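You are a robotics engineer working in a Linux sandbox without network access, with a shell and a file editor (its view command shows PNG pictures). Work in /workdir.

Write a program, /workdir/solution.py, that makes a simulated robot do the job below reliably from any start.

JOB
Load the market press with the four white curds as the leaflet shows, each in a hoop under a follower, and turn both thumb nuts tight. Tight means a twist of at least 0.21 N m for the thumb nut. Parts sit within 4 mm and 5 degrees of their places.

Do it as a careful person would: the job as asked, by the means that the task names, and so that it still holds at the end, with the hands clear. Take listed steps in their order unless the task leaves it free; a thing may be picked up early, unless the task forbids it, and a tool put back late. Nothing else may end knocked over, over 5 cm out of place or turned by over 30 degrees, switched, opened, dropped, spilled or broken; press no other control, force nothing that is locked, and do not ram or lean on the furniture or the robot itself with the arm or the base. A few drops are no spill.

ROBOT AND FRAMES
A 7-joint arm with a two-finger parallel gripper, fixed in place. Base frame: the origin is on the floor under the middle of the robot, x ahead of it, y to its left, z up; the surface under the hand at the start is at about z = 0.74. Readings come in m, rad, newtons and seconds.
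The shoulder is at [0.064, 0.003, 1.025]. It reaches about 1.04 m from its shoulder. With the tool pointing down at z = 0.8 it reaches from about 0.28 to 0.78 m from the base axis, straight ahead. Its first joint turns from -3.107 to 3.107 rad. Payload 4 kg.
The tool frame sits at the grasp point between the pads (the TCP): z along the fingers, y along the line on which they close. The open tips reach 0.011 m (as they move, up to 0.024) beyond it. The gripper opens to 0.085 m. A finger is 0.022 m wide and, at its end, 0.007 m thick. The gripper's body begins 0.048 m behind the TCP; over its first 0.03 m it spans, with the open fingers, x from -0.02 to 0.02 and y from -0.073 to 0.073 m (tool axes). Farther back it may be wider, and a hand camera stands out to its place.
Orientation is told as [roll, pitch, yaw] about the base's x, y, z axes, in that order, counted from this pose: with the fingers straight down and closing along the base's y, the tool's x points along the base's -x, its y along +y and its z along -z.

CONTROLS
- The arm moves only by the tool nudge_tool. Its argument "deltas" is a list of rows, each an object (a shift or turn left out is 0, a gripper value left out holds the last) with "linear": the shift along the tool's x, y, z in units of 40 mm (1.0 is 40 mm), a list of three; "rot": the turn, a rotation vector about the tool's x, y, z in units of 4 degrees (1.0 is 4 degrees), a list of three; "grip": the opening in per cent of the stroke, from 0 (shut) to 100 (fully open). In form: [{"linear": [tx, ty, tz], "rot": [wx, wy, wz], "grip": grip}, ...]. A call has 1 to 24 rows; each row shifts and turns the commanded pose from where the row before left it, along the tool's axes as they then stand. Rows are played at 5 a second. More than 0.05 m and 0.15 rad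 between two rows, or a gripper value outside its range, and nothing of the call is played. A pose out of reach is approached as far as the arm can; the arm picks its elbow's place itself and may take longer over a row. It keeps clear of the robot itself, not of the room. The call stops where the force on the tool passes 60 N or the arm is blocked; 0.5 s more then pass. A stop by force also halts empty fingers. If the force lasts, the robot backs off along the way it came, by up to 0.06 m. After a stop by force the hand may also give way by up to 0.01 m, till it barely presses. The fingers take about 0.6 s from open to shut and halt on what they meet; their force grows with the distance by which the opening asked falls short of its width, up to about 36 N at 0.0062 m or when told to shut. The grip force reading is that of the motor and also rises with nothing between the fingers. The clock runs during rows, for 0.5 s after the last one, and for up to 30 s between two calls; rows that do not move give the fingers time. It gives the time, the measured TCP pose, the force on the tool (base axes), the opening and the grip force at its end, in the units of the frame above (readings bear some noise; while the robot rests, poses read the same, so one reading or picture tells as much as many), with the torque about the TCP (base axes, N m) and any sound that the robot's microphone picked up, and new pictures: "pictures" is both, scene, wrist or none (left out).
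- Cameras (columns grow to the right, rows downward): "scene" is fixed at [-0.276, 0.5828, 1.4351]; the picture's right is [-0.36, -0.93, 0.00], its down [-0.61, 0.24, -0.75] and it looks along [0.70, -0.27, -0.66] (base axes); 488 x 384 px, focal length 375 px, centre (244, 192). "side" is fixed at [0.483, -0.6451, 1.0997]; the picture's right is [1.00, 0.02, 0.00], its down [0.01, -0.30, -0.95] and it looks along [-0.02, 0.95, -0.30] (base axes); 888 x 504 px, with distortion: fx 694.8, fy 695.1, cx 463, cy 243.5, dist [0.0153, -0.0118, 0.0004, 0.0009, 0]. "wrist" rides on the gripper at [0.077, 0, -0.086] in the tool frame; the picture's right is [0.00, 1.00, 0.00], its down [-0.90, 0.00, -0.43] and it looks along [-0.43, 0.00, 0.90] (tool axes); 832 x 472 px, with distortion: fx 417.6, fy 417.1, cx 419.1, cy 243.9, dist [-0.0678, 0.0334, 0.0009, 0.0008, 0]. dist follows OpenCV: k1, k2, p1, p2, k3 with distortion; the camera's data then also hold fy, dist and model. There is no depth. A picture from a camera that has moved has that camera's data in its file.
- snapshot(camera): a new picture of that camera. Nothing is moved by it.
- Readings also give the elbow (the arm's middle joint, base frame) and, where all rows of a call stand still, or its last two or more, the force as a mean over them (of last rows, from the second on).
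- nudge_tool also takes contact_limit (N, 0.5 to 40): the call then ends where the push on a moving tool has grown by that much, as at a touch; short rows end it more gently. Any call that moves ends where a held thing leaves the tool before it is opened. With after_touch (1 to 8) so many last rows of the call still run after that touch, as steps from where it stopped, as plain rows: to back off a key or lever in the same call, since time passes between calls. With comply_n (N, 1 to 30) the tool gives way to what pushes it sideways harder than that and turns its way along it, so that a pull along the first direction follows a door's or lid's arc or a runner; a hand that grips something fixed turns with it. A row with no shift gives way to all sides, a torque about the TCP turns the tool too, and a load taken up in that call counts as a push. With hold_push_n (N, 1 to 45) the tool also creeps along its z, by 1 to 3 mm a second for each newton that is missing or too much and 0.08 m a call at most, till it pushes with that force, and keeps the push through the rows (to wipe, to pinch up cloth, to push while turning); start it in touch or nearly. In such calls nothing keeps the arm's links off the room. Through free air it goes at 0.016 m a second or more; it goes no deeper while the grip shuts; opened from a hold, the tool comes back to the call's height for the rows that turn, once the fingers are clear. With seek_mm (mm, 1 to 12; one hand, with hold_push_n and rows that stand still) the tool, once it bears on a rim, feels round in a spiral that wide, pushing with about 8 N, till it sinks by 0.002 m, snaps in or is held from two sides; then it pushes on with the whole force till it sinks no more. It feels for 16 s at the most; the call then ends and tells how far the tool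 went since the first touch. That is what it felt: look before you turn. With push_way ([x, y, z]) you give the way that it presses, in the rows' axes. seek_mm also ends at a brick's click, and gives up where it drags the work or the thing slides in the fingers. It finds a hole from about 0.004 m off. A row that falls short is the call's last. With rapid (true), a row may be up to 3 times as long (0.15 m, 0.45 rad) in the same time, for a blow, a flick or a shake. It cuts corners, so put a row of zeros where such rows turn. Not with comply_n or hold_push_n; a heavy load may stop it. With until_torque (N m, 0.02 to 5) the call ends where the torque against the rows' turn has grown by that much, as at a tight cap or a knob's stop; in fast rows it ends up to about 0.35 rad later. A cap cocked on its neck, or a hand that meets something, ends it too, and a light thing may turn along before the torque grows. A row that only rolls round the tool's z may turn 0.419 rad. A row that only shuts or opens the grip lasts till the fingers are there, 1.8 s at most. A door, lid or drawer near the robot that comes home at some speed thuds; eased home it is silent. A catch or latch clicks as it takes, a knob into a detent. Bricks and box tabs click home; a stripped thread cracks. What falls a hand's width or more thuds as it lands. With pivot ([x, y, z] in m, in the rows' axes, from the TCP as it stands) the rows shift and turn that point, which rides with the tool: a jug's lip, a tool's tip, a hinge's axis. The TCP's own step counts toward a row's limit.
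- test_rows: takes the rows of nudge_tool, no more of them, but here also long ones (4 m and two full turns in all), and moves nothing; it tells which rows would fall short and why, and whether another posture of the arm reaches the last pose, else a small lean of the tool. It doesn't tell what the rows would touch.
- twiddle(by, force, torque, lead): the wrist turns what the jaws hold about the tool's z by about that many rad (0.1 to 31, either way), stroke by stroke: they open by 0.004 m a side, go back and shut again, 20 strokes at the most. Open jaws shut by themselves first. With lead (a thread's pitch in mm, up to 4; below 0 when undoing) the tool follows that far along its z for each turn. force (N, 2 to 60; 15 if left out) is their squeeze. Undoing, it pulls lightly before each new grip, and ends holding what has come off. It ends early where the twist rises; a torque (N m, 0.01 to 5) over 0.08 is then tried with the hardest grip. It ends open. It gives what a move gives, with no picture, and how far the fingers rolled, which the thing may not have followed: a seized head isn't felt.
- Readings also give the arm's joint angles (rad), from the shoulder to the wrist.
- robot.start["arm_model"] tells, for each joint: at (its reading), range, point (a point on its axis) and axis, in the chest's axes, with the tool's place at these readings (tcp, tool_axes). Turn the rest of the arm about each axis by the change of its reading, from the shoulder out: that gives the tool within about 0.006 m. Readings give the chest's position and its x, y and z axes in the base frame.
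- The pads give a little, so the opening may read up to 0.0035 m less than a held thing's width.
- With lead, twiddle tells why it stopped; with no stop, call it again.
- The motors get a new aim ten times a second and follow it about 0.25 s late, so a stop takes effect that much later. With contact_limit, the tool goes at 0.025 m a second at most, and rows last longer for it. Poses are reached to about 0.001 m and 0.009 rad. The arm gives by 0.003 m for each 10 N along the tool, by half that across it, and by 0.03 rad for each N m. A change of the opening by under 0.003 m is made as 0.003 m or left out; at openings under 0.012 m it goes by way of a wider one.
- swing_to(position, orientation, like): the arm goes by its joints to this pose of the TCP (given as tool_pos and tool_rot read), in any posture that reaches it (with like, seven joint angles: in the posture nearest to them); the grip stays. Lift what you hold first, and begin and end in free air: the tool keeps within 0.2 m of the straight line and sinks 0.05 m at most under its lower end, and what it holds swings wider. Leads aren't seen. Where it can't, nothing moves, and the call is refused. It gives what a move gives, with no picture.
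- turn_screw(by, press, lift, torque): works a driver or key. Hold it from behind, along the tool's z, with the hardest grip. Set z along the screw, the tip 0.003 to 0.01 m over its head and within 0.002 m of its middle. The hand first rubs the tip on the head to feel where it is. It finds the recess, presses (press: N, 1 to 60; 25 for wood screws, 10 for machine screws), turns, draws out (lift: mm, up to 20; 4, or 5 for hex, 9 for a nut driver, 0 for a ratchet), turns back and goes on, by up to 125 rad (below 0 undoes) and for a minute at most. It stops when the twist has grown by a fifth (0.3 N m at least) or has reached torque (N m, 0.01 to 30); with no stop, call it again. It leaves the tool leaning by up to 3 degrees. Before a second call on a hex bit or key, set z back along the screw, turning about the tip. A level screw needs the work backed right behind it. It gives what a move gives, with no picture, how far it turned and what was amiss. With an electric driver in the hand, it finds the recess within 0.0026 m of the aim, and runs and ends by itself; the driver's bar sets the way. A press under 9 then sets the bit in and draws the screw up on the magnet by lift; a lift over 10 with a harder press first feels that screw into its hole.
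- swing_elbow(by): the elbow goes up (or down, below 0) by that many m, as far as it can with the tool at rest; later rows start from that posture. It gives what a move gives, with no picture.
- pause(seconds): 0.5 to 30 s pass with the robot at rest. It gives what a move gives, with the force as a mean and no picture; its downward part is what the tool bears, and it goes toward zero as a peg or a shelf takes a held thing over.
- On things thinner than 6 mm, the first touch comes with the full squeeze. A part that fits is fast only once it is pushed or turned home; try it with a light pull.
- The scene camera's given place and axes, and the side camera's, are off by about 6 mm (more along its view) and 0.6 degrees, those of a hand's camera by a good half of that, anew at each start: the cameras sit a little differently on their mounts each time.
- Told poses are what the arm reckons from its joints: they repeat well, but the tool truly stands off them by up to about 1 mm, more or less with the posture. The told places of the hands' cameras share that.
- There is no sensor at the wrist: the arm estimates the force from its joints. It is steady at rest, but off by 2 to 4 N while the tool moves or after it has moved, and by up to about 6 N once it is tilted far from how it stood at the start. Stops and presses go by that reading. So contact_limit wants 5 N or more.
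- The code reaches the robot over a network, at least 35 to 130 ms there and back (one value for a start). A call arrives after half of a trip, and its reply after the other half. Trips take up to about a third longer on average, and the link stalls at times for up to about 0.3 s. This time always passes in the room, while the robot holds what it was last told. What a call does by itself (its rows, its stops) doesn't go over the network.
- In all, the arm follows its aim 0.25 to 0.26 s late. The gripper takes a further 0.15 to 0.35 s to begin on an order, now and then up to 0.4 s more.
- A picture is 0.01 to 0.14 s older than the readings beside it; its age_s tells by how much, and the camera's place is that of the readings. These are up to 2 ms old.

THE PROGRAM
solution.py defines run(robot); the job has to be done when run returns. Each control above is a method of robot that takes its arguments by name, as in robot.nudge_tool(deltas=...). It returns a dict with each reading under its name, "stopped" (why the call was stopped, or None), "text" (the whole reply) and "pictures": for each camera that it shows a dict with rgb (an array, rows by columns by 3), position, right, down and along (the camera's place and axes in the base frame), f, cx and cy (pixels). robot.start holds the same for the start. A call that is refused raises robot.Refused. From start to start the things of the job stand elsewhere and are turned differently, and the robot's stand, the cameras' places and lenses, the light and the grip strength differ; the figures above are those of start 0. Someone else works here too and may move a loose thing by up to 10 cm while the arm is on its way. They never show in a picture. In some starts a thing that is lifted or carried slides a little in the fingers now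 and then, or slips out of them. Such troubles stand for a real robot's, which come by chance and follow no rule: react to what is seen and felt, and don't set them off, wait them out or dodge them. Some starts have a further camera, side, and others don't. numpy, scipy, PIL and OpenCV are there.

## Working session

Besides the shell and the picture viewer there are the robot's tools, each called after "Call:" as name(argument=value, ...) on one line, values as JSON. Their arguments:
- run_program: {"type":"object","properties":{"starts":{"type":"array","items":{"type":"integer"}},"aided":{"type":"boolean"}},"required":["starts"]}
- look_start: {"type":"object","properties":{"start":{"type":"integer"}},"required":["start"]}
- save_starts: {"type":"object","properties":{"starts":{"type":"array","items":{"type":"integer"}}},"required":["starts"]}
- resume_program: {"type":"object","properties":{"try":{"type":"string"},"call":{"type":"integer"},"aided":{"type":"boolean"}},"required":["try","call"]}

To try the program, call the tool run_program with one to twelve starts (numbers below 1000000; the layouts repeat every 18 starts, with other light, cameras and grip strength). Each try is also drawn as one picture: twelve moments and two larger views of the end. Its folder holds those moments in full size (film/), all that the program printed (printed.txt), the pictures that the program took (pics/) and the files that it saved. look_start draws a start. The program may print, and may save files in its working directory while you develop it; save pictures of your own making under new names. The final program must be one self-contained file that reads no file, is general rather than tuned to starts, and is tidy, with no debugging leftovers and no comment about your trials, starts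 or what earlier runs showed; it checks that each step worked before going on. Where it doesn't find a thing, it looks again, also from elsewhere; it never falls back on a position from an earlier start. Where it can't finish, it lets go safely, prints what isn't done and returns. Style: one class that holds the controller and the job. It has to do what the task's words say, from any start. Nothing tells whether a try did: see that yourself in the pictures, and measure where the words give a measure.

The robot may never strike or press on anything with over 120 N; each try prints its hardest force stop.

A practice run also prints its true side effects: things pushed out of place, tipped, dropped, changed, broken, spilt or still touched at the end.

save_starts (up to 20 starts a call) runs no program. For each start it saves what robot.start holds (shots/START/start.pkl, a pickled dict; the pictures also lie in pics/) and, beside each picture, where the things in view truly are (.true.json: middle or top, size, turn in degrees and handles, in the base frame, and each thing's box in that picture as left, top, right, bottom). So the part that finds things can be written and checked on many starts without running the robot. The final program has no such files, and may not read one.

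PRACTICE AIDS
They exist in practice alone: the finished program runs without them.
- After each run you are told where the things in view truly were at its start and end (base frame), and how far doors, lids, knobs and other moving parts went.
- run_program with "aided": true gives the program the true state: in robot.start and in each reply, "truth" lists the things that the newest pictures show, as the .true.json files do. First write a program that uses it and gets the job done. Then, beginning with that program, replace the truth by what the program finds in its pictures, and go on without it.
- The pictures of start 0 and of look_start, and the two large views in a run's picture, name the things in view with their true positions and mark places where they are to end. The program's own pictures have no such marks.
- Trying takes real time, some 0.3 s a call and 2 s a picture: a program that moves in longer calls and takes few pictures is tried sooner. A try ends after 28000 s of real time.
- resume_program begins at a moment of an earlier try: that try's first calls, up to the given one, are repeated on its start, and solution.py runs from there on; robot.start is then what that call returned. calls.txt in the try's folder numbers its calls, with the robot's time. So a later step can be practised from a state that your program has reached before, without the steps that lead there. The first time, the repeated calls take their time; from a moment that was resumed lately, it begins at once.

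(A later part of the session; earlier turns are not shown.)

```bash
cd /workdir; for s in 62 78; do echo == $s; grep -E "TRUE|turned|BREAK|\] nut " runs/027_start$s/log.txt | cut -c1-420 | sed 's/foll/fo/g;s/hoop/h/g;s/plan/P/g;s/curd/c/g'; done
```

```text
== 62
[887 1156s] TRUE built [0.454, 0.308, 0.85] 43.0 P 0.7,0.7,759/0 | c -41.8,0.7,788/0 | h -41.8,0.7,790/0 | c 41.7,0.7,788/0 | h 42.4,0.1,790/0 | fo -41.8,0.7,822/0 | fo 42.4,0.1,822/0 | P -0.7,0.7,847/0 | c -42.5,1.3,876/0 | h -41.8,0.7,878/0 | h 41.7,0.7,878/0 | c 42.4,2.9,876/0 | fo -41.1,1.4,910/0 | fo 41.0,1.4,910/0 | bar 0.7,-0.7,935/0
[895 1166s] nut [524.993 374.907 962.067] [0.5 0.4 0. ] [ 0.  0. -0.] 0.85 [0.572, 0.761, -0.239, 0.96, 0.162, 1.435, 1.908]
[920 1226s] nut [525.046 374.809 959.19 ] [ 0.1 -0.1 -2.9] [ 0. -0.  0.] 0.79 [0.546, 0.773, -0.305, 0.951, 0.211, 1.445, 1.881]
[941 1282s] nut [525.171 374.843 955.664] [ 0.1  0.  -3.5] [ 0. -0.  0.] 0.85 [0.538, 0.771, -0.325, 0.96, 0.227, 1.436, 1.873]
[946 1291s] TRUE down [0.455, 0.308, 0.85] 43.0 P -0.0,1.4,759/0 | h -42.5,1.3,790/0 | c -41.8,0.7,788/0 | c 41.0,1.4,788/0 | h 41.7,0.7,790/0 | fo -42.5,1.3,822/0 | fo 41.7,0.7,822/0 | P -0.7,0.7,847/0 | h -42.5,1.3,878/0 | c -42.5,1.3,876/0 | h 41.0,1.4,878/0 | c 41.6,3.6,876/0 | fo -41.8,2.1,910/0 | fo 41.7,2.2,910/0 | bar 0.0,0.0,935/0
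[954 1302s] nut [381.928 240.971 962.54 ] [0.9 0.3 0.5] [0. 0. 0.] 0.84 [0.478, 0.298, -0.206, 1.737, 0.066, 1.112, 1.939]
[979 1366s] nut [381.895 241.137 959.706] [-0.   0.2 -2.8] [0. 0. 0.] 0.8 [0.421, 0.302, -0.286, 1.73, 0.094, 1.119, 1.908]
[1000 1424s] nut [382.017 240.885 956.143] [ 0.1 -0.3 -3.6] [0. 0. 0.] 0.82 [0.398, 0.314, -0.316, 1.731, 0.108, 1.114, 1.897]
[1009 1444s] TRUE down [0.454, 0.308, 0.85] 43.0 P 0.7,0.7,759/0 | h -41.8,0.7,790/0 | c -41.0,-0.0,788/0 | c 42.4,0.1,788/0 | h 42.4,0.1,790/0 | fo -41.8,0.7,822/0 | fo 41.8,-0.7,822/0 | P 0.0,0.0,847/0 | h -41.8,0.7,878/0 | c -41.8,0.7,876/0 | h 41.7,0.7,878/0 | c 42.4,2.9,876/0 | fo -41.1,1.4,910/0 | fo 42.4,1.5,910/0 | bar 1.4,0.0,935/0
[1017 1456s] nut [381.813 241.064 955.221] [-0.2  0.2 -0.9] [ 0. -0. -0.] 0.86 [0.442, 0.311, -0.257, 1.742, 0.086, 1.101, 1.923]
[1023 1461s] turned 9.9 -0.08 0.0275 17.5
[1024 1461s] TRUE step [0.454, 0.308, 0.85] 43.0 P 0.7,0.7,759/0 | h -41.8,0.7,790/0 | c -41.0,-0.0,788/0 | c 42.4,0.1,788/0 | h 42.4,0.1,790/0 | fo -41.8,0.7,822/0 | fo 41.8,-0.7,822/0 | P 0.0,0.0,847/0 | h -41.8,0.7,878/0 | c -41.8,0.7,876/0 | h 41.7,0.7,878/0 | c 42.4,2.9,876/0 | fo -41.1,1.4,910/0 | fo 41.7,0.7,910/0 | bar 1.4,0.0,935/0
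[1027 1464s] turned 14.3 0.01 0.0275 17.4
[1028 1464s] TRUE step [0.454, 0.308, 0.85] 43.0 P 0.7,0.7,759/0 | h -41.8,0.7,790/0 | c -41.0,-0.0,788/0 | c 42.4,0.1,788/0 | h 42.4,0.1,790/0 | fo -41.8,0.7,822/0 | fo 41.8,-0.7,822/0 | P 0.0,0.0,847/0 | c -42.4,-0.1,876/0 | h -41.0,-0.0,878/0 | c 41.7,2.2,876/0 | h 41.7,0.7,878/0 | fo -40.4,0.7,909/0 | fo 41.7,0.7,910/0 | bar 1.5,-1.4,935/0
[1031 1467s] turned 14.8 0.01 0.0275 17.2
[1032 1467s] TRUE step [0.454, 0.308, 0.85] 43.0 P 0.7,0.7,759/0 | h -41.8,0.7,790/0 | c -41.0,-0.0,788/0 | c 42.4,0.1,788/0 | h 42.4,0.1,790/0 | fo -41.8,0.7,822/0 | fo 41.8,-0.7,822/0 | P 0.0,0.0,847/0 | c -42.4,-0.1,875/0 | h -41.0,-0.0,877/0 | c 41.7,2.2,876/0 | h 41.7,0.7,878/0 | fo -40.4,0.7,909/0 | fo 41.7,0.7,910/0 | bar 1.5,-1.4,934/0
[1035 1469s] turned 15.6 0.14 0.0281 18.1
[1036 1469s] TRUE step [0.454, 0.308, 0.85] 43.0 P 0.7,0.7,759/0 | h -41.8,0.7,790/0 | c -41.0,-0.0,788/0 | c 42.4,0.1,788/0 | h 42.4,0.1,790/0 | fo -41.0,-0.0,822/0 | fo 42.4,0.1,822/0 | P 0.0,0.0,847/0 | c -42.4,-0.1,875/0 | h -41.0,-0.0,877/0 | c 41.7,2.2,876/0 | h 41.7,0.7,878/0 | fo -41.0,-0.0,909/0 | fo 41.7,0.7,910/0 | bar 1.5,-1.4,934/0
[1039 1472s] turned 13.4 -0.14 0.0296 23.8
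[1040 1472s] TRUE step [0.454, 0.308, 0.85] 43.0 P 0.7,0.7,759/0 | h -41.8,0.7,790/0 | c -41.0,-0.0,788/0 | c 42.4,0.1,788/0 | h 42.4,0.1,790/0 | fo -41.7,-0.7,822/0 | fo 42.4,0.1,822/0 | P 0.0,0.0,847/0 | h -41.7,-0.7,877/0 | c -41.7,-0.7,875/0 | c 41.7,2.2,876/0 | h 41.7,0.7,878/0 | fo -41.0,-0.0,909/0 | fo 41.7,0.7,910/0 | bar 1.5,-1.4,934/0
[1050 1489s] nut [525.073 375.088 955.346] [-0.1  0.2 -0.3] [-0. -0.  0.] 0.84 [0.525, 0.787, -0.356, 0.953, 0.248, 1.443, 1.861]
[1056 1494s] turned 14.4 0.07 0.0275 18.0
[1057 1494s] TRUE step [0.454, 0.308, 0.85] 43.0 P 0.7,0.7,759/0 | h -41.8,0.7,790/0 | c -41.0,-0.0,788/0 | c 42.4,0.1,788/0 | h 42.4,0.1,790/0 | fo -41.7,-0.7,822/0 | fo 42.4,0.1,822/0 | P 0.0,0.0,847/0 | h -41.7,-0.7,877/0 | c -41.7,-0.7,875/0 | c 41.0,1.4,876/0 | h 41.0,0.0,878/0 | fo -41.0,-0.0,909/0 | fo 41.7,0.7,910/0 | bar 1.5,-1.4,934/0
[1060 1497s] turned 14.2 -0.05 0.0275 17.6
[1061 1497s] TRUE step [0.454, 0.308, 0.85] 43.0 P 0.7,0.7,759/0 | h -41.8,0.7,790/0 | c -41.0,-0.0,788/0 | c 42.4,0.1,788/0 | h 42.4,0.1,790/0 | fo -41.7,-0.7,822/0 | fo 42.4,0.1,822/0 | P 0.0,0.0,847/0 | h -41.7,-0.7,877/0 | c -41.7,-0.7,875/0 | c 40.3,0.7,876/0 | h 41.0,0.0,878/0 | fo -41.0,-0.0,909/0 | fo 41.0,0.0,909/0 | bar 1.5,-1.4,934/0
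[1064 1500s] turned 15.0 0.05 0.0275 18.9
[1065 1500s] TRUE step [0.454, 0.308, 0.85] 43.0 P 0.7,0.7,759/0 | h -41.8,0.7,790/0 | c -41.0,-0.0,788/0 | c 42.4,0.1,788/0 | h 42.4,0.1,790/0 | fo -41.7,-0.7,822/0 | fo 42.4,0.1,822/0 | P 0.0,0.0,847/0 | h -41.7,-0.7,877/0 | c -41.7,-0.7,875/0 | c 40.3,0.7,876/0 | h 41.7,0.7,878/0 | fo -41.0,-0.0,909/0 | fo 41.0,0.0,909/0 | bar 1.5,-1.4,934/0
[1068 1503s] turned 2.0 -0.09 0.0281 18.3
[1069 1503s] TRUE step [0.454, 0.308, 0.85] 43.0 P 0.7,0.7,759/0 | c -41.0,-0.0,788/0 | h -41.0,-0.0,790/0 | c 42.4,0.1,788/0 | h 42.4,0.1,790/0 | fo -41.0,-0.0,822/0 | fo 42.4,0.1,822/0 | P 0.0,0.0,847/0 | c -41.7,-0.7,875/0 | h -41.0,-0.0,877/0 | c 41.0,1.4,876/0 | h 41.7,0.7,878/0 | fo -41.0,-0.0,909/0 | fo 41.0,0.0,909/0 | bar 1.5,-1.4,934/0
[1072 1507s] turned 24.4 0.02 0.0299 25.9
[1073 1507s] TRUE step [0.455, 0.308, 0.85] 43.0 P -0.0,1.4,759/0 | c -41.8,0.7,788/0 | h -41.8,0.7,790/0 | c 41.7,0.7,788/0 | h 41.7,0.7,790/0 | fo -41.8,0.7,822/0 | fo 41.7,0.7,822/0 | P -0.7,0.7,847/0 | c -42.4,-0.1,875/0 | h -41.8,0.7,878/0 | c 40.3,2.1,876/0 | h 41.0,1.4,878/0 | fo -41.1,1.4,909/0 | fo 40.3,0.7,909/0 | bar 0.7,-0.7,934/0
[1083 1523s] nut [381.66  241.099 954.74 ] [-0.2  0.  -0.5] [ 0. -0. -0.] 0.89 [0.447, 0.312, -0.25, 1.744, 0.086, 1.096, 1.92]
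[1089 1529s] turned 1.0 0.15 0.0281 14.8
[1090 1529s] TRUE step [0.454, 0.308, 0.85] 43.0 P 0.7,0.7,759/0 | c -41.0,-0.0,788/0 | h -41.0,-0.0,790/0 | c 42.4,0.1,788/0 | h 42.4,0.1,790/0 | fo -41.7,-0.7,822/0 | fo 42.4,0.1,822/0 | P 0.0,0.0,847/0 | c -41.7,-0.7,875/0 | h -41.0,-0.0,877/0 | c 40.3,0.7,876/0 | h 41.0,0.0,878/0 | fo -41.0,-0.0,909/0 | fo 41.0,0.0,909/0 | bar 1.5,-1.4,934/0
[1093 1532s] turned 27.5 -0.02 0.0299 22.3
[1094 1532s] TRUE step [0.454, 0.308, 0.85] 43.0 P 0.7,0.7,759/0 | c -41.0,-0.0,788/0 | h -41.0,-0.0,790/0 | c 42.4,0.1,788/0 | h 42.4,0.1,790/0 | fo -41.7,-0.7,822/0 | fo 42.4,0.1,822/0 | P 0.0,0.0,847/0 | h -41.7,-0.7,877/0 | c -41.7,-0.7,875/0 | c 39.6,1.4,876/0 | h 41.0,0.0,878/0 | fo -41.0,-0.0,909/0 | fo 41.0,0.0,909/0 | bar 1.5,-1.4,934/0
[1104 1546s] nut [525.148 374.871 954.891] [ 0.1 -0.2 -0.5] [ 0.  0. -0.] 0.83 [0.543, 0.771, -0.307, 0.974, 0.215, 1.422, 1.883]
[1110 1553s] turned 20.6 -0.19 0.0281 20.7
[1111 1553s] TRUE step [0.455, 0.308, 0.85] 43.0 P -0.0,1.4,759/0 | h -42.5,1.3,790/0 | c -41.8,0.7,788/0 | c 41.7,0.7,788/0 | h 41.7,0.7,790/0 | fo -42.4,-0.1,822/0 | fo 41.0,0.0,822/0 | P -0.7,0.7,847/0 | c -42.4,-0.1,875/0 | h -41.8,0.7,877/0 | c 38.8,2.1,875/0 | h 41.0,1.4,878/0 | fo -41.1,1.4,909/0 | fo 39.6,1.4,909/0 | bar 0.7,-0.7,934/0
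[1114 1556s] turned 0.9 0.01 0.0281 21.2
[1115 1556s] TRUE step [0.455, 0.308, 0.85] 43.0 P -0.0,1.4,759/0 | h -42.5,1.3,790/0 | c -41.8,0.7,788/0 | c 41.7,0.7,788/0 | h 41.7,0.7,790/0 | fo -42.4,-0.1,822/0 | fo 41.0,0.0,822/0 | P -0.7,0.7,847/0 | c -42.4,-0.1,875/0 | h -41.8,0.7,877/0 | c 38.8,2.1,876/0 | h 41.0,1.4,878/0 | fo -41.1,1.4,909/0 | fo 39.6,1.4,909/0 | bar 0.7,-0.7,934/0
[1118 1559s] turned 0.5 -0.1 0.0281 21.2
[1119 1559s] TRUE step [0.455, 0.308, 0.85] 43.0 P -0.0,1.4,759/0 | h -42.5,1.3,790/0 | c -41.8,0.7,788/0 | c 41.7,0.7,788/0 | h 41.7,0.7,790/0 | fo -42.4,-0.1,822/0 | fo 41.0,0.0,822/0 | P -0.7,0.7,847/0 | c -42.4,-0.1,875/0 | h -41.8,0.7,877/0 | c 38.8,2.1,876/0 | h 41.0,1.4,878/0 | fo -41.1,1.4,909/0 | fo 39.6,1.4,909/0 | bar 0.7,-0.7,934/0
[1129 1573s] nut [381.163 239.541 954.354] [-0.5 -1.6 -0.4] [0. 0. 0.] 0.91 [0.454, 0.312, -0.243, 1.745, 0.082, 1.093, 1.92]
[1141 1582s] turned 16.7 -0.09 0.0299 28.3
[1142 1582s] TRUE step [0.452, 0.306, 0.85] 44.0 P 0.7,0.7,759/0 | h -41.0,0.7,790/0 | c -39.6,0.7,788/0 | c 41.0,-0.7,788/0 | h 41.7,0.0,790/1 | fo -41.0,0.7,822/0 | fo 41.0,-0.7,822/0 | P 0.0,0.0,847/0 | h -41.7,-0.0,877/0 | c -39.6,0.7,875/0 | c 38.1,3.5,876/0 | h 38.8,2.8,882/3 | fo -41.7,1.4,909/0 | fo 38.8,2.8,909/0 | bar 1.4,1.4,934/0
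[1145 1585s] turned 0.5 -0.08 0.0299 27.2
[1146 1585s] TRUE step [0.452, 0.306, 0.85] 44.0 P 0.7,0.7,759/0 | h -41.7,-0.0,790/0 | c -39.6,0.7,788/0 | c 41.0,-0.7,788/0 | h 41.7,0.0,790/0 | fo -41.0,0.7,822/0 | fo 41.0,-0.7,822/0 | P 0.0,0.0,847/0 | h -41.7,-0.0,877/0 | c -40.3,0.0,875/0 | c 37.4,2.8,876/0 | h 38.1,3.5,883/3 | fo -42.4,0.7,909/0 | fo 37.4,2.8,909/0 | bar 0.7,0.7,934/0
[1149 1588s] turned 29.9 -0.1 0.0299 28.4
[1150 1588s] TRUE step [0.452, 0.306, 0.85] 43.0 P 0.0,0.0,759/0 | h -41.7,-0.7,790/0 | c -40.3,-0.7,788/0 | c 41.0,0.0,788/0 | h 41.0,0.0,790/0 | fo -41.7,-0.7,822/0 | fo 40.4,-0.7,822/0 | P 0.0,0.0,847/0 | h -41.7,-0.7,877/0 | c -41.0,-0.0,875/0 | h 36.6,4.1,883/2 | c 36.6,4.1,876/0 | fo -43.2,0.6,909/0 | fo 37.4,3.4,909/0 | bar -0.0,1.4,934/0
[1160 1602s] nut [520.337 371.506 954.5  ] [-4.8 -3.4 -0.4] [ 0. -0.  0.] 0.82 [0.555, 0.764, -0.276, 0.981, 0.194, 1.412, 1.892]
[1172 1612s] turned 10.8 0.0 0.0287 24.1
[1173 1612s] TRUE step [0.451, 0.304, 0.85] 44.0 P -0.7,0.7,759/0 | h -41.7,1.4,790/0 | c -40.3,0.0,788/0 | c 38.9,-0.0,788/0 | h 41.0,-0.7,790/1 | fo -41.7,-0.0,822/0 | fo 41.0,-0.7,822/0 | P -0.7,-0.7,847/0 | h -42.4,-0.7,878/1 | c -41.0,-0.7,875/0 | c 33.2,4.1,875/0 | h 33.9,3.4,884/0 | fo -43.1,-0.0,909/0 | fo 34.6,2.7,909/0 | bar 0.7,0.7,934/0
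[1176 1615s] turned 9.5 -0.07 0.0281 20.7
[1177 1615s] TRUE step [0.451, 0.304, 0.85] 44.0 P -0.7,0.7,759/0 | h -42.4,0.7,790/0 | c -40.3,0.0,788/0 | c 38.9,-0.0,788/0 | h 41.0,-0.7,790/1 | fo -41.7,-0.0,822/0 | fo 41.0,-0.7,822/0 | P -0.7,-0.7,847/0 | h -42.4,-0.7,878/1 | c -41.0,-0.7,875/0 | c 32.4,4.8,875/0 | h 33.9,3.4,884/0 | fo -43.1,-0.0,909/0 | fo 34.6,2.7,909/0 | bar 0.0,0.0,934/0
[1180 1618s] turned 29.5 -0.23 0.0281 20.9
[1181 1618s] TRUE step [0.451, 0.304, 0.85] 44.0 P 0.0,0.0,759/0 | h -42.4,0.7,790/0 | c -40.3,0.0,788/0 | c 39.6,-0.7,788/0 | h 41.0,-0.7,790/1 | fo -42.4,-0.7,822/0 | fo 41.0,-0.7,822/0 | P -0.7,-0.7,847/0 | h -42.4,-0.7,878/1 | c -41.0,-0.7,875/0 | c 32.4,4.8,875/0 | h 33.9,3.4,884/0 | fo -43.1,-0.0,909/0 | fo 34.6,2.7,909/0 | bar 0.7,-0.7,934/0
[1184 1620s] turned 2.0 -0.06 0.0281 20.9
[1185 1620s] TRUE step [0.451, 0.304, 0.85] 44.0 P 0.0,0.0,759/0 | h -42.4,0.7,790/0 | c -40.3,0.0,788/0 | c 39.6,-0.7,788/0 | h 41.0,-0.7,790/1 | fo -42.4,-0.7,822/0 | fo 41.0,-0.7,822/0 | P -0.7,-0.7,847/0 | h -42.4,-0.7,878/2 | c -40.3,-1.4,875/0 | c 31.7,5.5,875/0 | h 33.2,4.1,884/1 | fo -43.1,-0.0,909/0 | fo 34.6,2.7,909/0 | bar 0.7,-0.7,934/0
[1188 1624s] TRUE tight [0.451, 0.304, 0.85] 44.0 P 0.0,0.0,759/0 | h -41.7,-0.0,790/0 | c -40.3,0.0,788/0 | c 39.6,-0.7,788/0 | h 41.0,-0.7,790/1 | fo -42.4,-0.7,822/0 | fo 41.0,-0.7,822/0 | P -0.7,-0.7,847/0 | h -43.1,-0.0,878/1 | c -41.0,-0.7,875/0 | c 32.4,6.2,876/0 | h 33.1,5.5,885/2 | fo -43.9,0.6,909/0 | fo 33.9,3.4,909/0 | bar 0.7,0.7,934/0
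[1191 1665s] TRUE wait40 [0.451, 0.303, 0.85] 44.0 P 0.7,0.7,759/0 | h -41.0,0.7,790/0 | c -39.6,0.7,788/0 | c 38.9,-0.0,788/1 | h 41.0,0.7,791/2 | fo -41.0,0.7,822/1 | fo 41.0,2.1,822/1 | P -0.7,2.1,847/1 | h -41.7,1.4,877/0 | c -39.6,0.7,875/1 | c 31.7,6.9,876/1 | h 32.4,6.2,886/3 | fo -42.5,2.1,909/0 | fo 33.9,4.8,910/0 | bar 2.1,0.7,934/0
[1199 1677s] nut [520.015 371.689 954.977] [-0.3  0.2  0.5] [-0.  0. -0.] 0.82 [0.567, 0.754, -0.244, 0.997, 0.168, 1.41, 1.908]
[1242 1712s] BREAK base -0.01 plateau 0.20 thirds [-0.06, 0.05, 0.36] turned 12.7 (0.0296, 41.2) 0.0292 38.8 [ 0.14 -0.13 -0.11 -0.11 -0.05 -0.16 -0.17 -0.23  0.06 -0.01  0.19  0.03  0.14  0.07  0.14  0.14  0.17  0.14  0.06  0.21  0.46  0.58  0.64  0.4   0.38  0.48]
[1245 1716s] TRUE break [0.451, 0.303, 0.85] 44.0 P -0.7,0.7,759/0 | h -41.0,0.7,790/0 | c -39.6,0.7,788/0 | c 38.9,-0.0,788/0 | h 39.6,0.7,791/3 | fo -41.0,0.7,822/0 | fo 39.6,2.1,822/0 | P -0.7,2.1,847/0 | h -41.7,1.4,878/1 | c -40.3,0.0,875/0 | c 31.0,7.6,876/0 | h 32.4,6.2,885/2 | fo -43.9,2.1,909/1 | fo 33.1,5.5,909/0 | bar 1.4,1.4,934/0
[1253 1727s] nut [379.731 234.302 954.969] [-1.4 -5.2  0.6] [ 0. -0.  0.] 0.87 [0.452, 0.312, -0.244, 1.745, 0.086, 1.1, 1.915]
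[1299 1763s] BREAK base 0.01 plateau 0.16 thirds [0.11, 0.26, 0.07] turned 15.4 (0.0292, 40.4) 0.0292 40.7 [ 0.08  0.13  0.15  0.17  0.1   0.08  0.27  0.04  0.04  0.16  0.35  0.42  0.25  0.32  0.42  0.37  0.37  0.22  0.06  0.1   0.14  0.04  0.08 -0.05  0.07 -0.23]
[1302 1767s] TRUE break [0.45, 0.303, 0.85] 44.0 P 0.0,0.0,759/0 | h -41.7,-0.0,790/0 | c -40.3,0.0,788/0 | h 38.9,1.4,793/3 | c 38.9,-0.0,788/0 | fo -42.4,0.7,821/0 | fo 38.8,2.8,822/0 | P -2.1,0.7,847/0 | h -43.1,-0.0,878/1 | c -41.0,-0.7,875/0 | c 29.6,6.2,876/0 | h 31.0,4.8,884/1 | fo -43.2,1.4,909/1 | fo 31.8,4.1,909/0 | bar 0.0,0.0,934/0
[1305 1808s] TRUE wait40 [0.45, 0.302, 0.85] 45.0 P -0.0,1.4,759/0 | h -41.7,2.1,790/0 | c -40.3,0.7,788/0 | c 38.9,-0.7,788/0 | h 39.6,1.4,793/4 | fo -43.1,2.1,822/0 | fo 38.2,2.8,822/0 | P -2.1,2.1,847/0 | h -42.4,2.8,878/2 | c -41.0,1.4,875/0 | c 29.0,7.8,876/0 | h 30.4,6.4,884/1 | fo -43.1,3.5,909/0 | fo 31.8,4.9,909/0 | bar 1.4,1.4,934/0
== 78
[891 1089s] TRUE built [0.414, 0.394, 0.85] -50.0 P 0.0,0.0,759/0 | h -41.9,-0.1,790/0 | c -41.0,-2.2,788/0 | c 41.1,0.8,788/0 | h 41.9,0.1,790/0 | fo -41.1,-0.8,822/0 | fo 41.1,0.8,822/0 | P 0.6,0.8,847/0 | h -41.2,0.7,878/0 | c -41.2,0.7,876/0 | h 43.3,0.2,878/0 | c 44.7,0.4,876/0 | fo -41.2,0.7,910/0 | fo 43.3,0.2,910/0 | bar -0.8,0.6,935/0
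[899 1099s] nut [351.286 468.828 962.532] [ 0.9  0.9 -0.2] [-0.  0.  0.] 0.85 [0.775, 0.672, -0.473, 1.182, 0.297, 1.351, 1.799]
[924 1157s] nut [351.154 468.985 959.536] [-0.1  0.2 -3. ] [0. 0. 0.] 0.86 [0.752, 0.688, -0.522, 1.171, 0.328, 1.368, 1.773]
[945 1210s] nut [351.085 469.15  956.45 ] [-0.1  0.2 -3.1] [-0.  0.  0.] 0.83 [0.74, 0.684, -0.539, 1.189, 0.34, 1.347, 1.768]
[950 1219s] TRUE down [0.414, 0.394, 0.85] -50.0 P 0.0,0.0,759/0 | h -41.9,-0.1,790/0 | c -41.0,-2.2,788/0 | c 41.1,0.8,788/0 | h 41.9,0.1,790/0 | fo -41.1,-0.8,822/0 | fo 41.1,0.8,822/0 | P 0.6,0.8,847/0 | h -41.2,0.7,878/0 | c -41.2,0.7,876/0 | h 43.3,0.2,878/0 | c 44.7,0.4,876/0 | fo -41.2,0.7,910/0 | fo 43.9,1.0,910/0 | bar -0.8,0.6,935/0
[958 1230s] nut [477.414 318.847 962.326] [ 1.3  1.1 -0.4] [0. 0. 0.] 0.91 [0.433, 0.59, -0.389, 1.3, 0.225, 1.292, 1.829]
[983 1291s] nut [477.332 318.948 959.049] [-0.1  0.1 -3.3] [ 0.  0. -0.] 0.83 [0.396, 0.609, -0.461, 1.292, 0.267, 1.302, 1.798]
[1004 1345s] nut [477.379 318.735 955.906] [ 0.  -0.2 -3.1] [0. 0. 0.] 0.84 [0.396, 0.609, -0.457, 1.302, 0.267, 1.286, 1.798]
[1009 1352s] TRUE down [0.414, 0.394, 0.85] -50.0 P 0.0,0.0,759/0 | h -41.9,-0.1,790/0 | c -41.0,-2.2,788/0 | c 41.1,0.8,788/0 | h 41.9,0.1,790/0 | fo -41.1,-0.8,822/0 | fo 41.1,0.8,822/0 | P 0.6,0.8,847/0 | h -41.2,0.7,878/0 | c -41.2,0.7,876/0 | h 43.3,0.2,878/0 | c 44.7,0.4,876/0 | fo -41.2,0.7,910/0 | fo 43.9,1.0,910/0 | bar -0.8,0.6,935/0
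[1017 1363s] nut [477.218 318.787 955.634] [-0.2  0.1 -0.3] [0. 0. 0.] 0.83 [0.389, 0.616, -0.478, 1.307, 0.286, 1.285, 1.78]
[1023 1368s] turned 15.6 0.1 0.0275 14.8
[1024 1368s] TRUE step [0.414, 0.394, 0.85] -50.0 P 0.0,0.0,759/0 | h -41.9,-0.1,790/0 | c -41.0,-2.2,788/0 | c 41.1,0.8,788/0 | h 41.9,0.1,790/0 | fo -41.1,-0.8,822/0 | fo 41.1,0.8,822/0 | P 0.6,0.8,847/0 | h -41.2,0.7,878/0 | c -41.2,0.7,876/0 | h 43.3,0.2,878/0 | c 44.7,0.4,876/0 | fo -41.2,0.7,910/0 | fo 43.9,1.0,910/0 | bar -0.8,0.6,935/0
[1027 1371s] turned 13.5 0.0 0.0275 14.6
[1028 1371s] TRUE step [0.414, 0.394, 0.85] -50.0 P 0.0,0.0,759/0 | h -41.9,-0.1,790/0 | c -41.0,-2.2,788/0 | c 41.1,0.8,788/0 | h 41.9,0.1,790/0 | fo -41.1,-0.8,822/0 | fo 41.1,0.8,822/0 | P 0.6,0.8,847/0 | h -41.2,0.7,878/0 | c -41.2,0.7,876/0 | h 43.3,0.2,878/0 | c 44.7,0.4,876/0 | fo -41.2,0.7,910/0 | fo 43.3,0.2,910/0 | bar -0.8,0.6,935/0
[1031 1374s] turned 16.9 -0.04 0.0275 15.2
[1032 1374s] TRUE step [0.414, 0.394, 0.85] -50.0 P 0.0,0.0,759/0 | h -41.9,-0.1,790/0 | c -41.0,-2.2,788/0 | c 41.1,0.8,788/0 | h 41.9,0.1,790/0 | fo -41.1,-0.8,822/0 | fo 41.1,0.8,822/0 | P 0.6,0.8,847/0 | h -41.2,0.7,878/0 | c -41.2,0.7,876/0 | h 43.3,0.2,878/0 | c 44.7,0.4,876/0 | fo -41.2,0.7,910/0 | fo 43.3,0.2,910/0 | bar -0.8,0.6,935/0
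[1035 1377s] turned 14.7 -0.08 0.0275 15.1
[1036 1377s] TRUE step [0.414, 0.394, 0.85] -50.0 P 0.0,0.0,759/0 | h -41.9,-0.1,790/0 | c -41.0,-2.2,788/0 | c 41.1,0.8,788/0 | h 41.9,0.1,790/0 | fo -41.1,-0.8,822/0 | fo 41.1,0.8,822/0 | P 0.6,0.8,847/0 | h -41.2,0.7,878/0 | c -41.2,0.7,876/0 | h 43.3,0.2,878/0 | c 44.7,0.4,876/0 | fo -40.5,0.0,910/0 | fo 43.3,0.2,910/0 | bar 0.0,0.0,935/0
[1039 1380s] turned 14.5 0.03 0.0275 14.6
[1040 1380s] TRUE step [0.414, 0.394, 0.85] -50.0 P 0.0,0.0,759/0 | h -41.9,-0.1,790/0 | c -41.0,-2.2,788/0 | c 41.1,0.8,788/0 | h 41.9,0.1,790/0 | fo -41.1,-0.8,822/0 | fo 41.1,0.8,822/0 | P 0.6,0.8,847/0 | c -41.9,-0.1,876/0 | h -41.2,0.7,878/0 | h 43.3,0.2,878/0 | c 44.7,0.4,876/0 | fo -41.1,-0.8,910/0 | fo 43.3,0.2,910/0 | bar 0.0,0.0,935/0
[1050 1397s] nut [351.201 469.028 956.092] [ 0.1 -0.1 -0.4] [0. 0. 0.] 0.85 [0.752, 0.688, -0.522, 1.194, 0.335, 1.339, 1.77]
[1056 1403s] turned 15.1 -0.03 0.0299 22.4
[1057 1403s] TRUE step [0.414, 0.394, 0.85] -50.0 P 0.0,0.0,759/0 | h -41.9,-0.1,790/0 | c -41.0,-2.2,788/0 | c 41.1,0.8,788/0 | h 41.9,0.1,790/0 | fo -41.1,-0.8,822/0 | fo 41.2,-0.7,822/0 | P 0.6,0.8,847/0 | c -41.9,-0.1,876/0 | h -40.5,0.0,878/0 | h 43.3,0.2,878/0 | c 44.7,0.4,876/0 | fo -41.1,-0.8,910/0 | fo 43.3,0.2,910/0 | bar -0.6,-0.8,935/0
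[1060 1406s] turned 14.9 -0.09 0.0299 22.7
[1061 1406s] TRUE step [0.414, 0.394, 0.85] -50.0 P 0.0,0.0,759/0 | h -41.9,-0.1,790/0 | c -41.0,-2.2,788/0 | c 41.1,0.8,788/0 | h 41.9,0.1,790/0 | fo -41.1,-0.8,822/0 | fo 41.2,-0.7,822/0 | P 0.0,0.0,847/0 | c -41.9,-0.1,876/0 | h -40.5,0.0,878/0 | h 43.3,0.2,878/0 | c 44.7,0.4,876/0 | fo -41.1,-0.8,910/0 | fo 44.0,-0.4,910/0 | bar 0.1,-1.4,935/0
[1064 1408s] turned 15.3 0.0 0.0299 22.0
[1065 1408s] TRUE step [0.414, 0.394, 0.85] -50.0 P 0.0,0.0,759/0 | h -41.9,-0.1,790/0 | c -41.0,-2.2,788/0 | c 41.1,0.8,788/0 | h 41.9,0.1,790/0 | fo -41.1,-0.8,822/0 | fo 41.2,-0.7,822/0 | P 0.0,0.0,847/0 | c -41.9,-0.1,876/0 | h -40.5,0.0,878/0 | h 43.3,0.2,878/0 | c 45.5,-0.3,876/0 | fo -41.1,-0.8,909/0 | fo 44.0,-0.4,910/0 | bar 0.1,-1.4,934/0
[1068 1412s] turned 13.3 0.06 0.0299 22.4
[1069 1412s] TRUE step [0.414, 0.394, 0.85] -50.0 P 0.0,0.0,759/0 | h -41.9,-0.1,790/0 | c -41.0,-2.2,788/0 | c 41.1,0.8,788/0 | h 41.9,0.1,790/0 | fo -41.1,-0.8,822/0 | fo 41.2,-0.7,822/0 | P 0.0,0.0,847/0 | c -41.9,-0.1,876/0 | h -40.5,0.0,878/0 | h 43.3,0.2,877/0 | c 45.5,-0.3,876/0 | fo -41.1,-0.8,910/0 | fo 44.0,-0.4,909/0 | bar 0.1,-1.4,934/0
[1072 1415s] turned 24.3 0.02 0.0279 15.1
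[1073 1415s] TRUE step [0.414, 0.394, 0.85] -50.0 P 0.0,0.0,759/0 | h -41.9,-0.1,790/0 | c -41.0,-2.2,788/0 | c 41.1,0.8,788/0 | h 41.9,0.1,790/0 | fo -41.1,-0.8,822/0 | fo 41.2,-0.7,822/0 | P 0.0,0.0,847/0 | c -41.9,-0.1,876/0 | h -41.2,0.7,878/0 | h 43.3,0.2,878/0 | c 45.5,-0.3,876/0 | fo -41.1,-0.8,909/0 | fo 44.0,-0.4,909/0 | bar 0.1,-1.4,934/0
[1083 1431s] nut [477.172 318.923 955.253] [-0.   0.1 -0.4] [-0.  0.  0.] 0.84 [0.443, 0.599, -0.37, 1.307, 0.218, 1.274, 1.834]
[1089 1437s] turned 14.5 0.09 0.0275 14.4
[1090 1437s] TRUE step [0.414, 0.394, 0.85] -50.0 P 0.0,0.0,759/0 | h -41.9,-0.1,790/0 | c -41.0,-2.2,788/0 | c 41.1,0.8,788/0 | h 41.9,0.1,790/0 | fo -41.1,-0.8,822/0 | fo 41.2,-0.7,822/0 | P 0.0,0.0,847/0 | c -41.9,-0.1,876/0 | h -40.5,0.0,878/0 | h 43.3,0.2,877/0 | c 45.5,-0.3,875/0 | fo -41.1,-0.8,909/0 | fo 44.0,-0.4,909/0 | bar 0.1,-1.4,934/0
[1093 1439s] turned 0.1 0.1 0.0275 16.0
[1094 1439s] TRUE step [0.414, 0.394, 0.85] -50.0 P 0.0,0.0,759/0 | h -41.9,-0.1,790/0 | c -41.0,-2.2,788/0 | c 41.1,0.8,788/0 | h 41.9,0.1,790/0 | fo -41.7,-1.5,822/0 | fo 41.2,-0.7,822/0 | P 0.0,0.0,847/0 | c -41.9,-0.1,876/0 | h -40.5,0.0,878/0 | h 43.3,0.2,877/0 | c 45.5,-0.3,875/0 | fo -41.1,-0.8,909/0 | fo 44.0,-0.4,909/0 | bar 0.1,-1.4,934/0
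[1097 1443s] turned 22.7 -0.04 0.0299 23.7
[1098 1443s] TRUE step [0.414, 0.394, 0.85] -50.0 P 0.0,0.0,759/0 | h -41.9,-0.1,790/0 | c -41.0,-2.2,788/0 | c 41.1,0.8,788/0 | h 41.9,0.1,790/0 | fo -41.7,-1.5,822/0 | fo 41.2,-0.7,822/0 | P 0.0,0.0,847/0 | h -41.9,-0.1,878/0 | c -41.9,-0.1,876/0 | h 43.3,0.2,878/0 | c 44.7,0.4,876/0 | fo -41.1,-0.8,909/0 | fo 44.0,-0.4,909/0 | bar 0.1,-1.4,934/0
[1101 1445s] turned 15.4 0.01 0.0299 23.3
[1102 1445s] TRUE step [0.414, 0.394, 0.85] -50.0 P 0.0,0.0,759/0 | h -41.9,-0.1,790/0 | c -41.0,-2.2,788/0 | c 41.1,0.8,788/0 | h 41.9,0.1,790/0 | fo -41.7,-1.5,822/0 | fo 41.2,-0.7,822/0 | P 0.0,0.0,847/0 | c -41.9,-0.1,876/0 | h -40.5,0.0,878/0 | h 43.3,0.2,877/0 | c 45.5,-0.3,875/0 | fo -41.1,-0.8,909/0 | fo 44.0,-0.4,909/0 | bar 0.1,-1.4,934/0
[1105 1448s] turned 13.9 -0.04 0.0288 19.8
[1106 1448s] TRUE step [0.414, 0.394, 0.85] -50.0 P 0.0,0.0,759/0 | h -41.9,-0.1,790/0 | c -41.0,-2.2,788/0 | c 41.1,0.8,788/0 | h 41.9,0.1,790/0 | fo -41.7,-1.5,822/0 | fo 40.5,-0.0,822/0 | P 0.0,0.0,847/0 | c -41.9,-0.1,876/0 | h -40.5,0.0,878/0 | h 43.3,0.2,878/0 | c 45.5,-0.3,875/0 | fo -41.1,-0.8,909/0 | fo 44.0,-0.4,909/0 | bar 0.1,-1.4,934/0
[1116 1465s] nut [351.188 469.025 955.046] [-0. -0. -1.] [-0.  0.  0.] 0.88 [0.778, 0.679, -0.459, 1.19, 0.288, 1.337, 1.803]
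[1125 1472s] turned 15.2 -0.04 0.0275 18.2
[1126 1472s] TRUE step [0.414, 0.394, 0.85] -50.0 P 0.0,0.0,759/0 | h -41.9,-0.1,790/0 | c -41.0,-2.2,788/0 | c 41.1,0.8,788/0 | h 41.9,0.1,790/0 | fo -41.7,-1.5,822/0 | fo 40.5,-0.0,822/0 | P 0.0,0.0,847/0 | c -41.9,-0.1,876/0 | h -40.5,0.0,878/0 | h 43.3,0.2,878/0 | c 45.5,-0.3,875/0 | fo -41.1,-0.8,909/0 | fo 44.0,-0.4,909/0 | bar 0.1,-1.4,934/0
[1129 1475s] turned 22.5 -0.16 0.0299 22.5
[1130 1475s] TRUE step [0.413, 0.394, 0.85] -50.0 P -0.6,-0.8,759/0 | h -41.7,-1.5,790/0 | c -41.6,-2.9,788/0 | c 40.5,-0.0,788/0 | h 41.2,-0.7,790/0 | fo -41.7,-1.5,822/0 | fo 39.8,-0.8,822/0 | P 0.0,0.0,847/0 | h -41.1,-0.8,878/0 | c -41.1,-0.8,876/0 | h 42.6,-0.5,877/0 | c 44.8,-1.0,875/0 | fo -40.3,-1.4,909/0 | fo 43.4,-1.2,909/0 | bar -0.5,-2.2,934/0
[1133 1478s] turned 0.3 -0.2 0.0299 22.8
[1134 1478s] TRUE step [0.413, 0.394, 0.85] -50.0 P 0.0,0.0,759/0 | h -41.7,-1.5,790/0 | c -41.6,-2.9,788/0 | c 40.5,-0.0,788/0 | h 41.2,-0.7,790/0 | fo -42.4,-2.3,822/0 | fo 39.8,-0.8,822/0 | P 0.8,-0.6,847/0 | h -41.1,-0.8,878/0 | c -41.1,-0.8,876/0 | h 42.6,-0.5,877/0 | c 44.8,-1.0,875/0 | fo -40.3,-1.4,909/0 | fo 43.4,-1.2,909/0 | bar -0.5,-2.2,934/0
[1137 1481s] turned 0.8 -0.03 0.0299 23.8
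[1138 1481s] TRUE step [0.413, 0.394, 0.85] -50.0 P 0.0,0.0,759/0 | h -41.7,-1.5,790/0 | c -41.6,-2.9,788/0 | c 40.5,-0.0,788/0 | h 41.2,-0.7,790/0 | fo -42.4,-2.3,822/0 | fo 39.8,-0.8,822/0 | P 0.8,-0.6,847/0 | h -41.1,-0.8,878/0 | c -41.1,-0.8,876/0 | h 42.6,-0.5,877/0 | c 44.8,-1.0,875/0 | fo -40.3,-1.4,909/0 | fo 43.4,-1.2,909/0 | bar -0.5,-2.2,934/0
[1148 1496s] nut [477.04  319.631 954.757] [-0.1  0.7 -0.5] [-0.  0. -0.] 0.85 [0.478, 0.586, -0.304, 1.314, 0.173, 1.264, 1.869]
[1157 1503s] turned 0.9 0.19 0.0288 17.2
[1158 1503s] TRUE step [0.413, 0.394, 0.85] -50.0 P 0.0,0.0,759/0 | h -41.7,-1.5,790/0 | c -41.6,-2.9,788/0 | c 40.5,-0.0,788/0 | h 41.2,-0.7,790/0 | fo -43.2,-1.6,822/0 | fo 39.8,-0.8,822/0 | P 0.8,-0.6,847/0 | h -41.1,-0.8,878/0 | c -41.1,-0.8,876/0 | h 43.4,-1.2,877/0 | c 44.8,-1.0,875/0 | fo -40.3,-1.4,909/0 | fo 43.4,-1.2,909/0 | bar -0.5,-2.2,934/0
[1161 1506s] turned 29.8 0.15 0.0288 18.1
[1162 1506s] TRUE step [0.413, 0.394, 0.85] -50.0 P 0.0,0.0,759/0 | h -41.7,-1.5,790/0 | c -41.6,-2.9,788/0 | c 40.5,-0.0,788/0 | h 41.2,-0.7,790/0 | fo -43.2,-1.6,822/0 | fo 39.8,-0.8,822/0 | P 0.8,-0.6,847/0 | h -41.1,-0.8,878/0 | c -41.1,-0.8,876/0 | h 43.4,-1.2,877/0 | c 44.8,-1.0,875/0 | fo -40.3,-1.4,909/0 | fo 43.4,-1.2,909/0 | bar -0.5,-2.2,934/0
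[1172 1520s] nut [350.821 470.294 955.024] [-0.4  1.3 -0. ] [-0.  0.  0.] 0.9 [0.792, 0.67, -0.426, 1.197, 0.267, 1.325, 1.815]
[1181 1529s] turned 4.3 0.02 0.0299 22.7
[1182 1529s] TRUE step [0.413, 0.396, 0.85] -50.0 P 0.0,0.0,759/0 | h -42.5,-0.9,790/0 | c -41.7,-1.5,788/0 | c 39.7,0.6,788/0 | h 40.5,-0.0,790/1 | fo -43.3,-0.2,822/0 | fo 39.1,-0.1,822/0 | P 0.0,0.0,847/0 | h -40.5,0.0,878/0 | c -40.5,0.0,876/0 | h 43.3,0.2,878/1 | c 45.5,-0.3,875/0 | fo -40.3,-1.4,909/0 | fo 44.0,-0.4,909/0 | bar 0.1,-1.4,934/0
[1185 1532s] turned 2.0 0.04 0.0297 23.6
[1186 1532s] TRUE step [0.413, 0.396, 0.85] -50.0 P 0.0,0.0,759/0 | h -42.5,-0.9,790/1 | c -41.7,-1.5,788/0 | c 39.7,0.6,788/0 | h 40.5,-0.0,791/2 | fo -43.3,-0.2,822/0 | fo 39.1,-0.1,822/0 | P 0.0,0.0,847/0 | h -40.5,0.0,878/0 | c -40.5,0.0,876/0 | h 43.3,0.2,878/1 | c 45.5,-0.3,875/0 | fo -39.7,-0.6,909/0 | fo 44.0,-0.4,909/0 | bar 0.1,-1.4,934/0
[1189 1537s] TRUE tight [0.413, 0.396, 0.85] -50.0 P 0.0,0.0,759/0 | h -42.5,-0.9,790/1 | c -41.7,-1.5,788/0 | c 39.7,0.6,788/0 | h 40.5,-0.0,791/2 | fo -43.3,-0.2,822/0 | fo 39.1,-0.1,822/0 | P 0.0,0.0,847/0 | h -40.5,0.0,878/0 | c -40.5,0.0,876/0 | h 43.3,0.2,878/1 | c 45.5,-0.3,875/0 | fo -39.7,-0.6,909/0 | fo 44.0,-0.4,909/0 | bar 0.1,-1.4,934/0
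[1192 1578s] TRUE wait40 [0.413, 0.396, 0.85] -50.0 P 0.0,0.0,759/0 | h -42.5,-0.9,790/1 | c -41.7,-1.5,788/0 | c 39.7,0.6,788/0 | h 40.5,-0.0,791/2 | fo -43.3,-0.2,822/0 | fo 39.1,-0.1,822/0 | P 0.0,0.0,847/0 | h -40.5,0.0,878/0 | c -40.5,0.0,876/0 | h 43.3,0.2,878/1 | c 45.5,-0.3,875/0 | fo -39.7,-0.6,909/0 | fo 44.0,-0.4,909/0 | bar 0.1,-1.4,934/0
[1200 1588s] nut [350.402 470.999 954.681] [-0.4  0.7 -0.3] [-0.  0. -0.] 0.85 [0.794, 0.675, -0.429, 1.19, 0.271, 1.328, 1.808]
[1246 1623s] BREAK base 0.03 plateau 0.17 thirds [0.02, 0.19, 0.15] turned 27.6 (0.0293, 30.9) 0.0279 33.9 [ 0.1  -0.11  0.1   0.05  0.11  0.07  0.07  0.16  0.16  0.35  0.29  0.28  0.22  0.16  0.23  0.3   0.16  0.36  0.18  0.08  0.22  0.25  0.09  0.03  0.36  0.1 ]
[1249 1626s] TRUE break [0.413, 0.396, 0.85] -50.0 P 0.0,0.0,759/0 | h -42.5,-0.9,791/3 | c -41.7,-1.5,788/0 | c 39.7,0.6,788/0 | h 40.5,-0.0,791/2 | fo -44.7,-0.4,822/0 | fo 39.1,-0.1,822/0 | P 0.0,0.0,847/0 | h -41.1,-0.8,878/0 | c -40.5,0.0,876/0 | h 44.0,-0.4,878/1 | c 45.5,-0.3,875/0 | fo -39.7,-0.6,909/0 | fo 44.0,-0.4,909/0 | bar 0.1,-1.4,934/0
[1257 1638s] nut [476.125 320.96  955.086] [-0.9  1.3  0.3] [0. 0. 0.] 0.88 [0.457, 0.595, -0.347, 1.311, 0.202, 1.269, 1.845]
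[1303 1673s] BREAK base -0.01 plateau 0.17 thirds [0.11, 0.06, 0.28] turned 18.1 (0.0299, 33.3) 0.0279 34.0 [ 0.22  0.11  0.07  0.12  0.08  0.04 -0.14  0.03 -0.07 -0.14 -0.18  0.01  0.26  0.25  0.2   0.35  0.05  0.21  0.17  0.27  0.34  0.21  0.35  0.5   0.44  0.22]
[1306 1677s] TRUE break [0.413, 0.396, 0.85] -50.0 P 0.0,0.0,759/0 | h -43.3,-0.2,793/4 | c -42.4,-2.3,788/0 | c 39.7,0.6,788/0 | h 40.5,-0.0,791/3 | fo -45.5,0.3,822/0 | fo 38.4,-0.9,822/0 | P 0.0,0.0,847/0 | h -40.5,0.0,878/0 | c -40.5,0.0,876/0 | h 44.0,-0.4,878/3 | c 45.5,-0.3,875/0 | fo -39.7,-0.6,909/0 | fo 44.8,-1.0,909/0 | bar 0.1,-1.4,934/0
[1309 1718s] TRUE wait40 [0.413, 0.396, 0.85] -50.0 P 0.0,0.0,759/0 | h -43.3,-0.2,793/4 | c -42.4,-2.3,788/0 | c 39.7,0.6,788/0 | h 40.5,-0.0,791/3 | fo -45.5,0.3,822/0 | fo 38.4,-0.9,822/0 | P 0.0,0.0,847/0 | h -40.5,0.0,878/0 | c -40.5,0.0,876/0 | h 44.0,-0.4,878/3 | c 45.5,-0.3,875/0 | fo -39.7,-0.6,909/0 | fo 44.8,-1.0,909/0 | bar 0.1,-1.4,934/0
```

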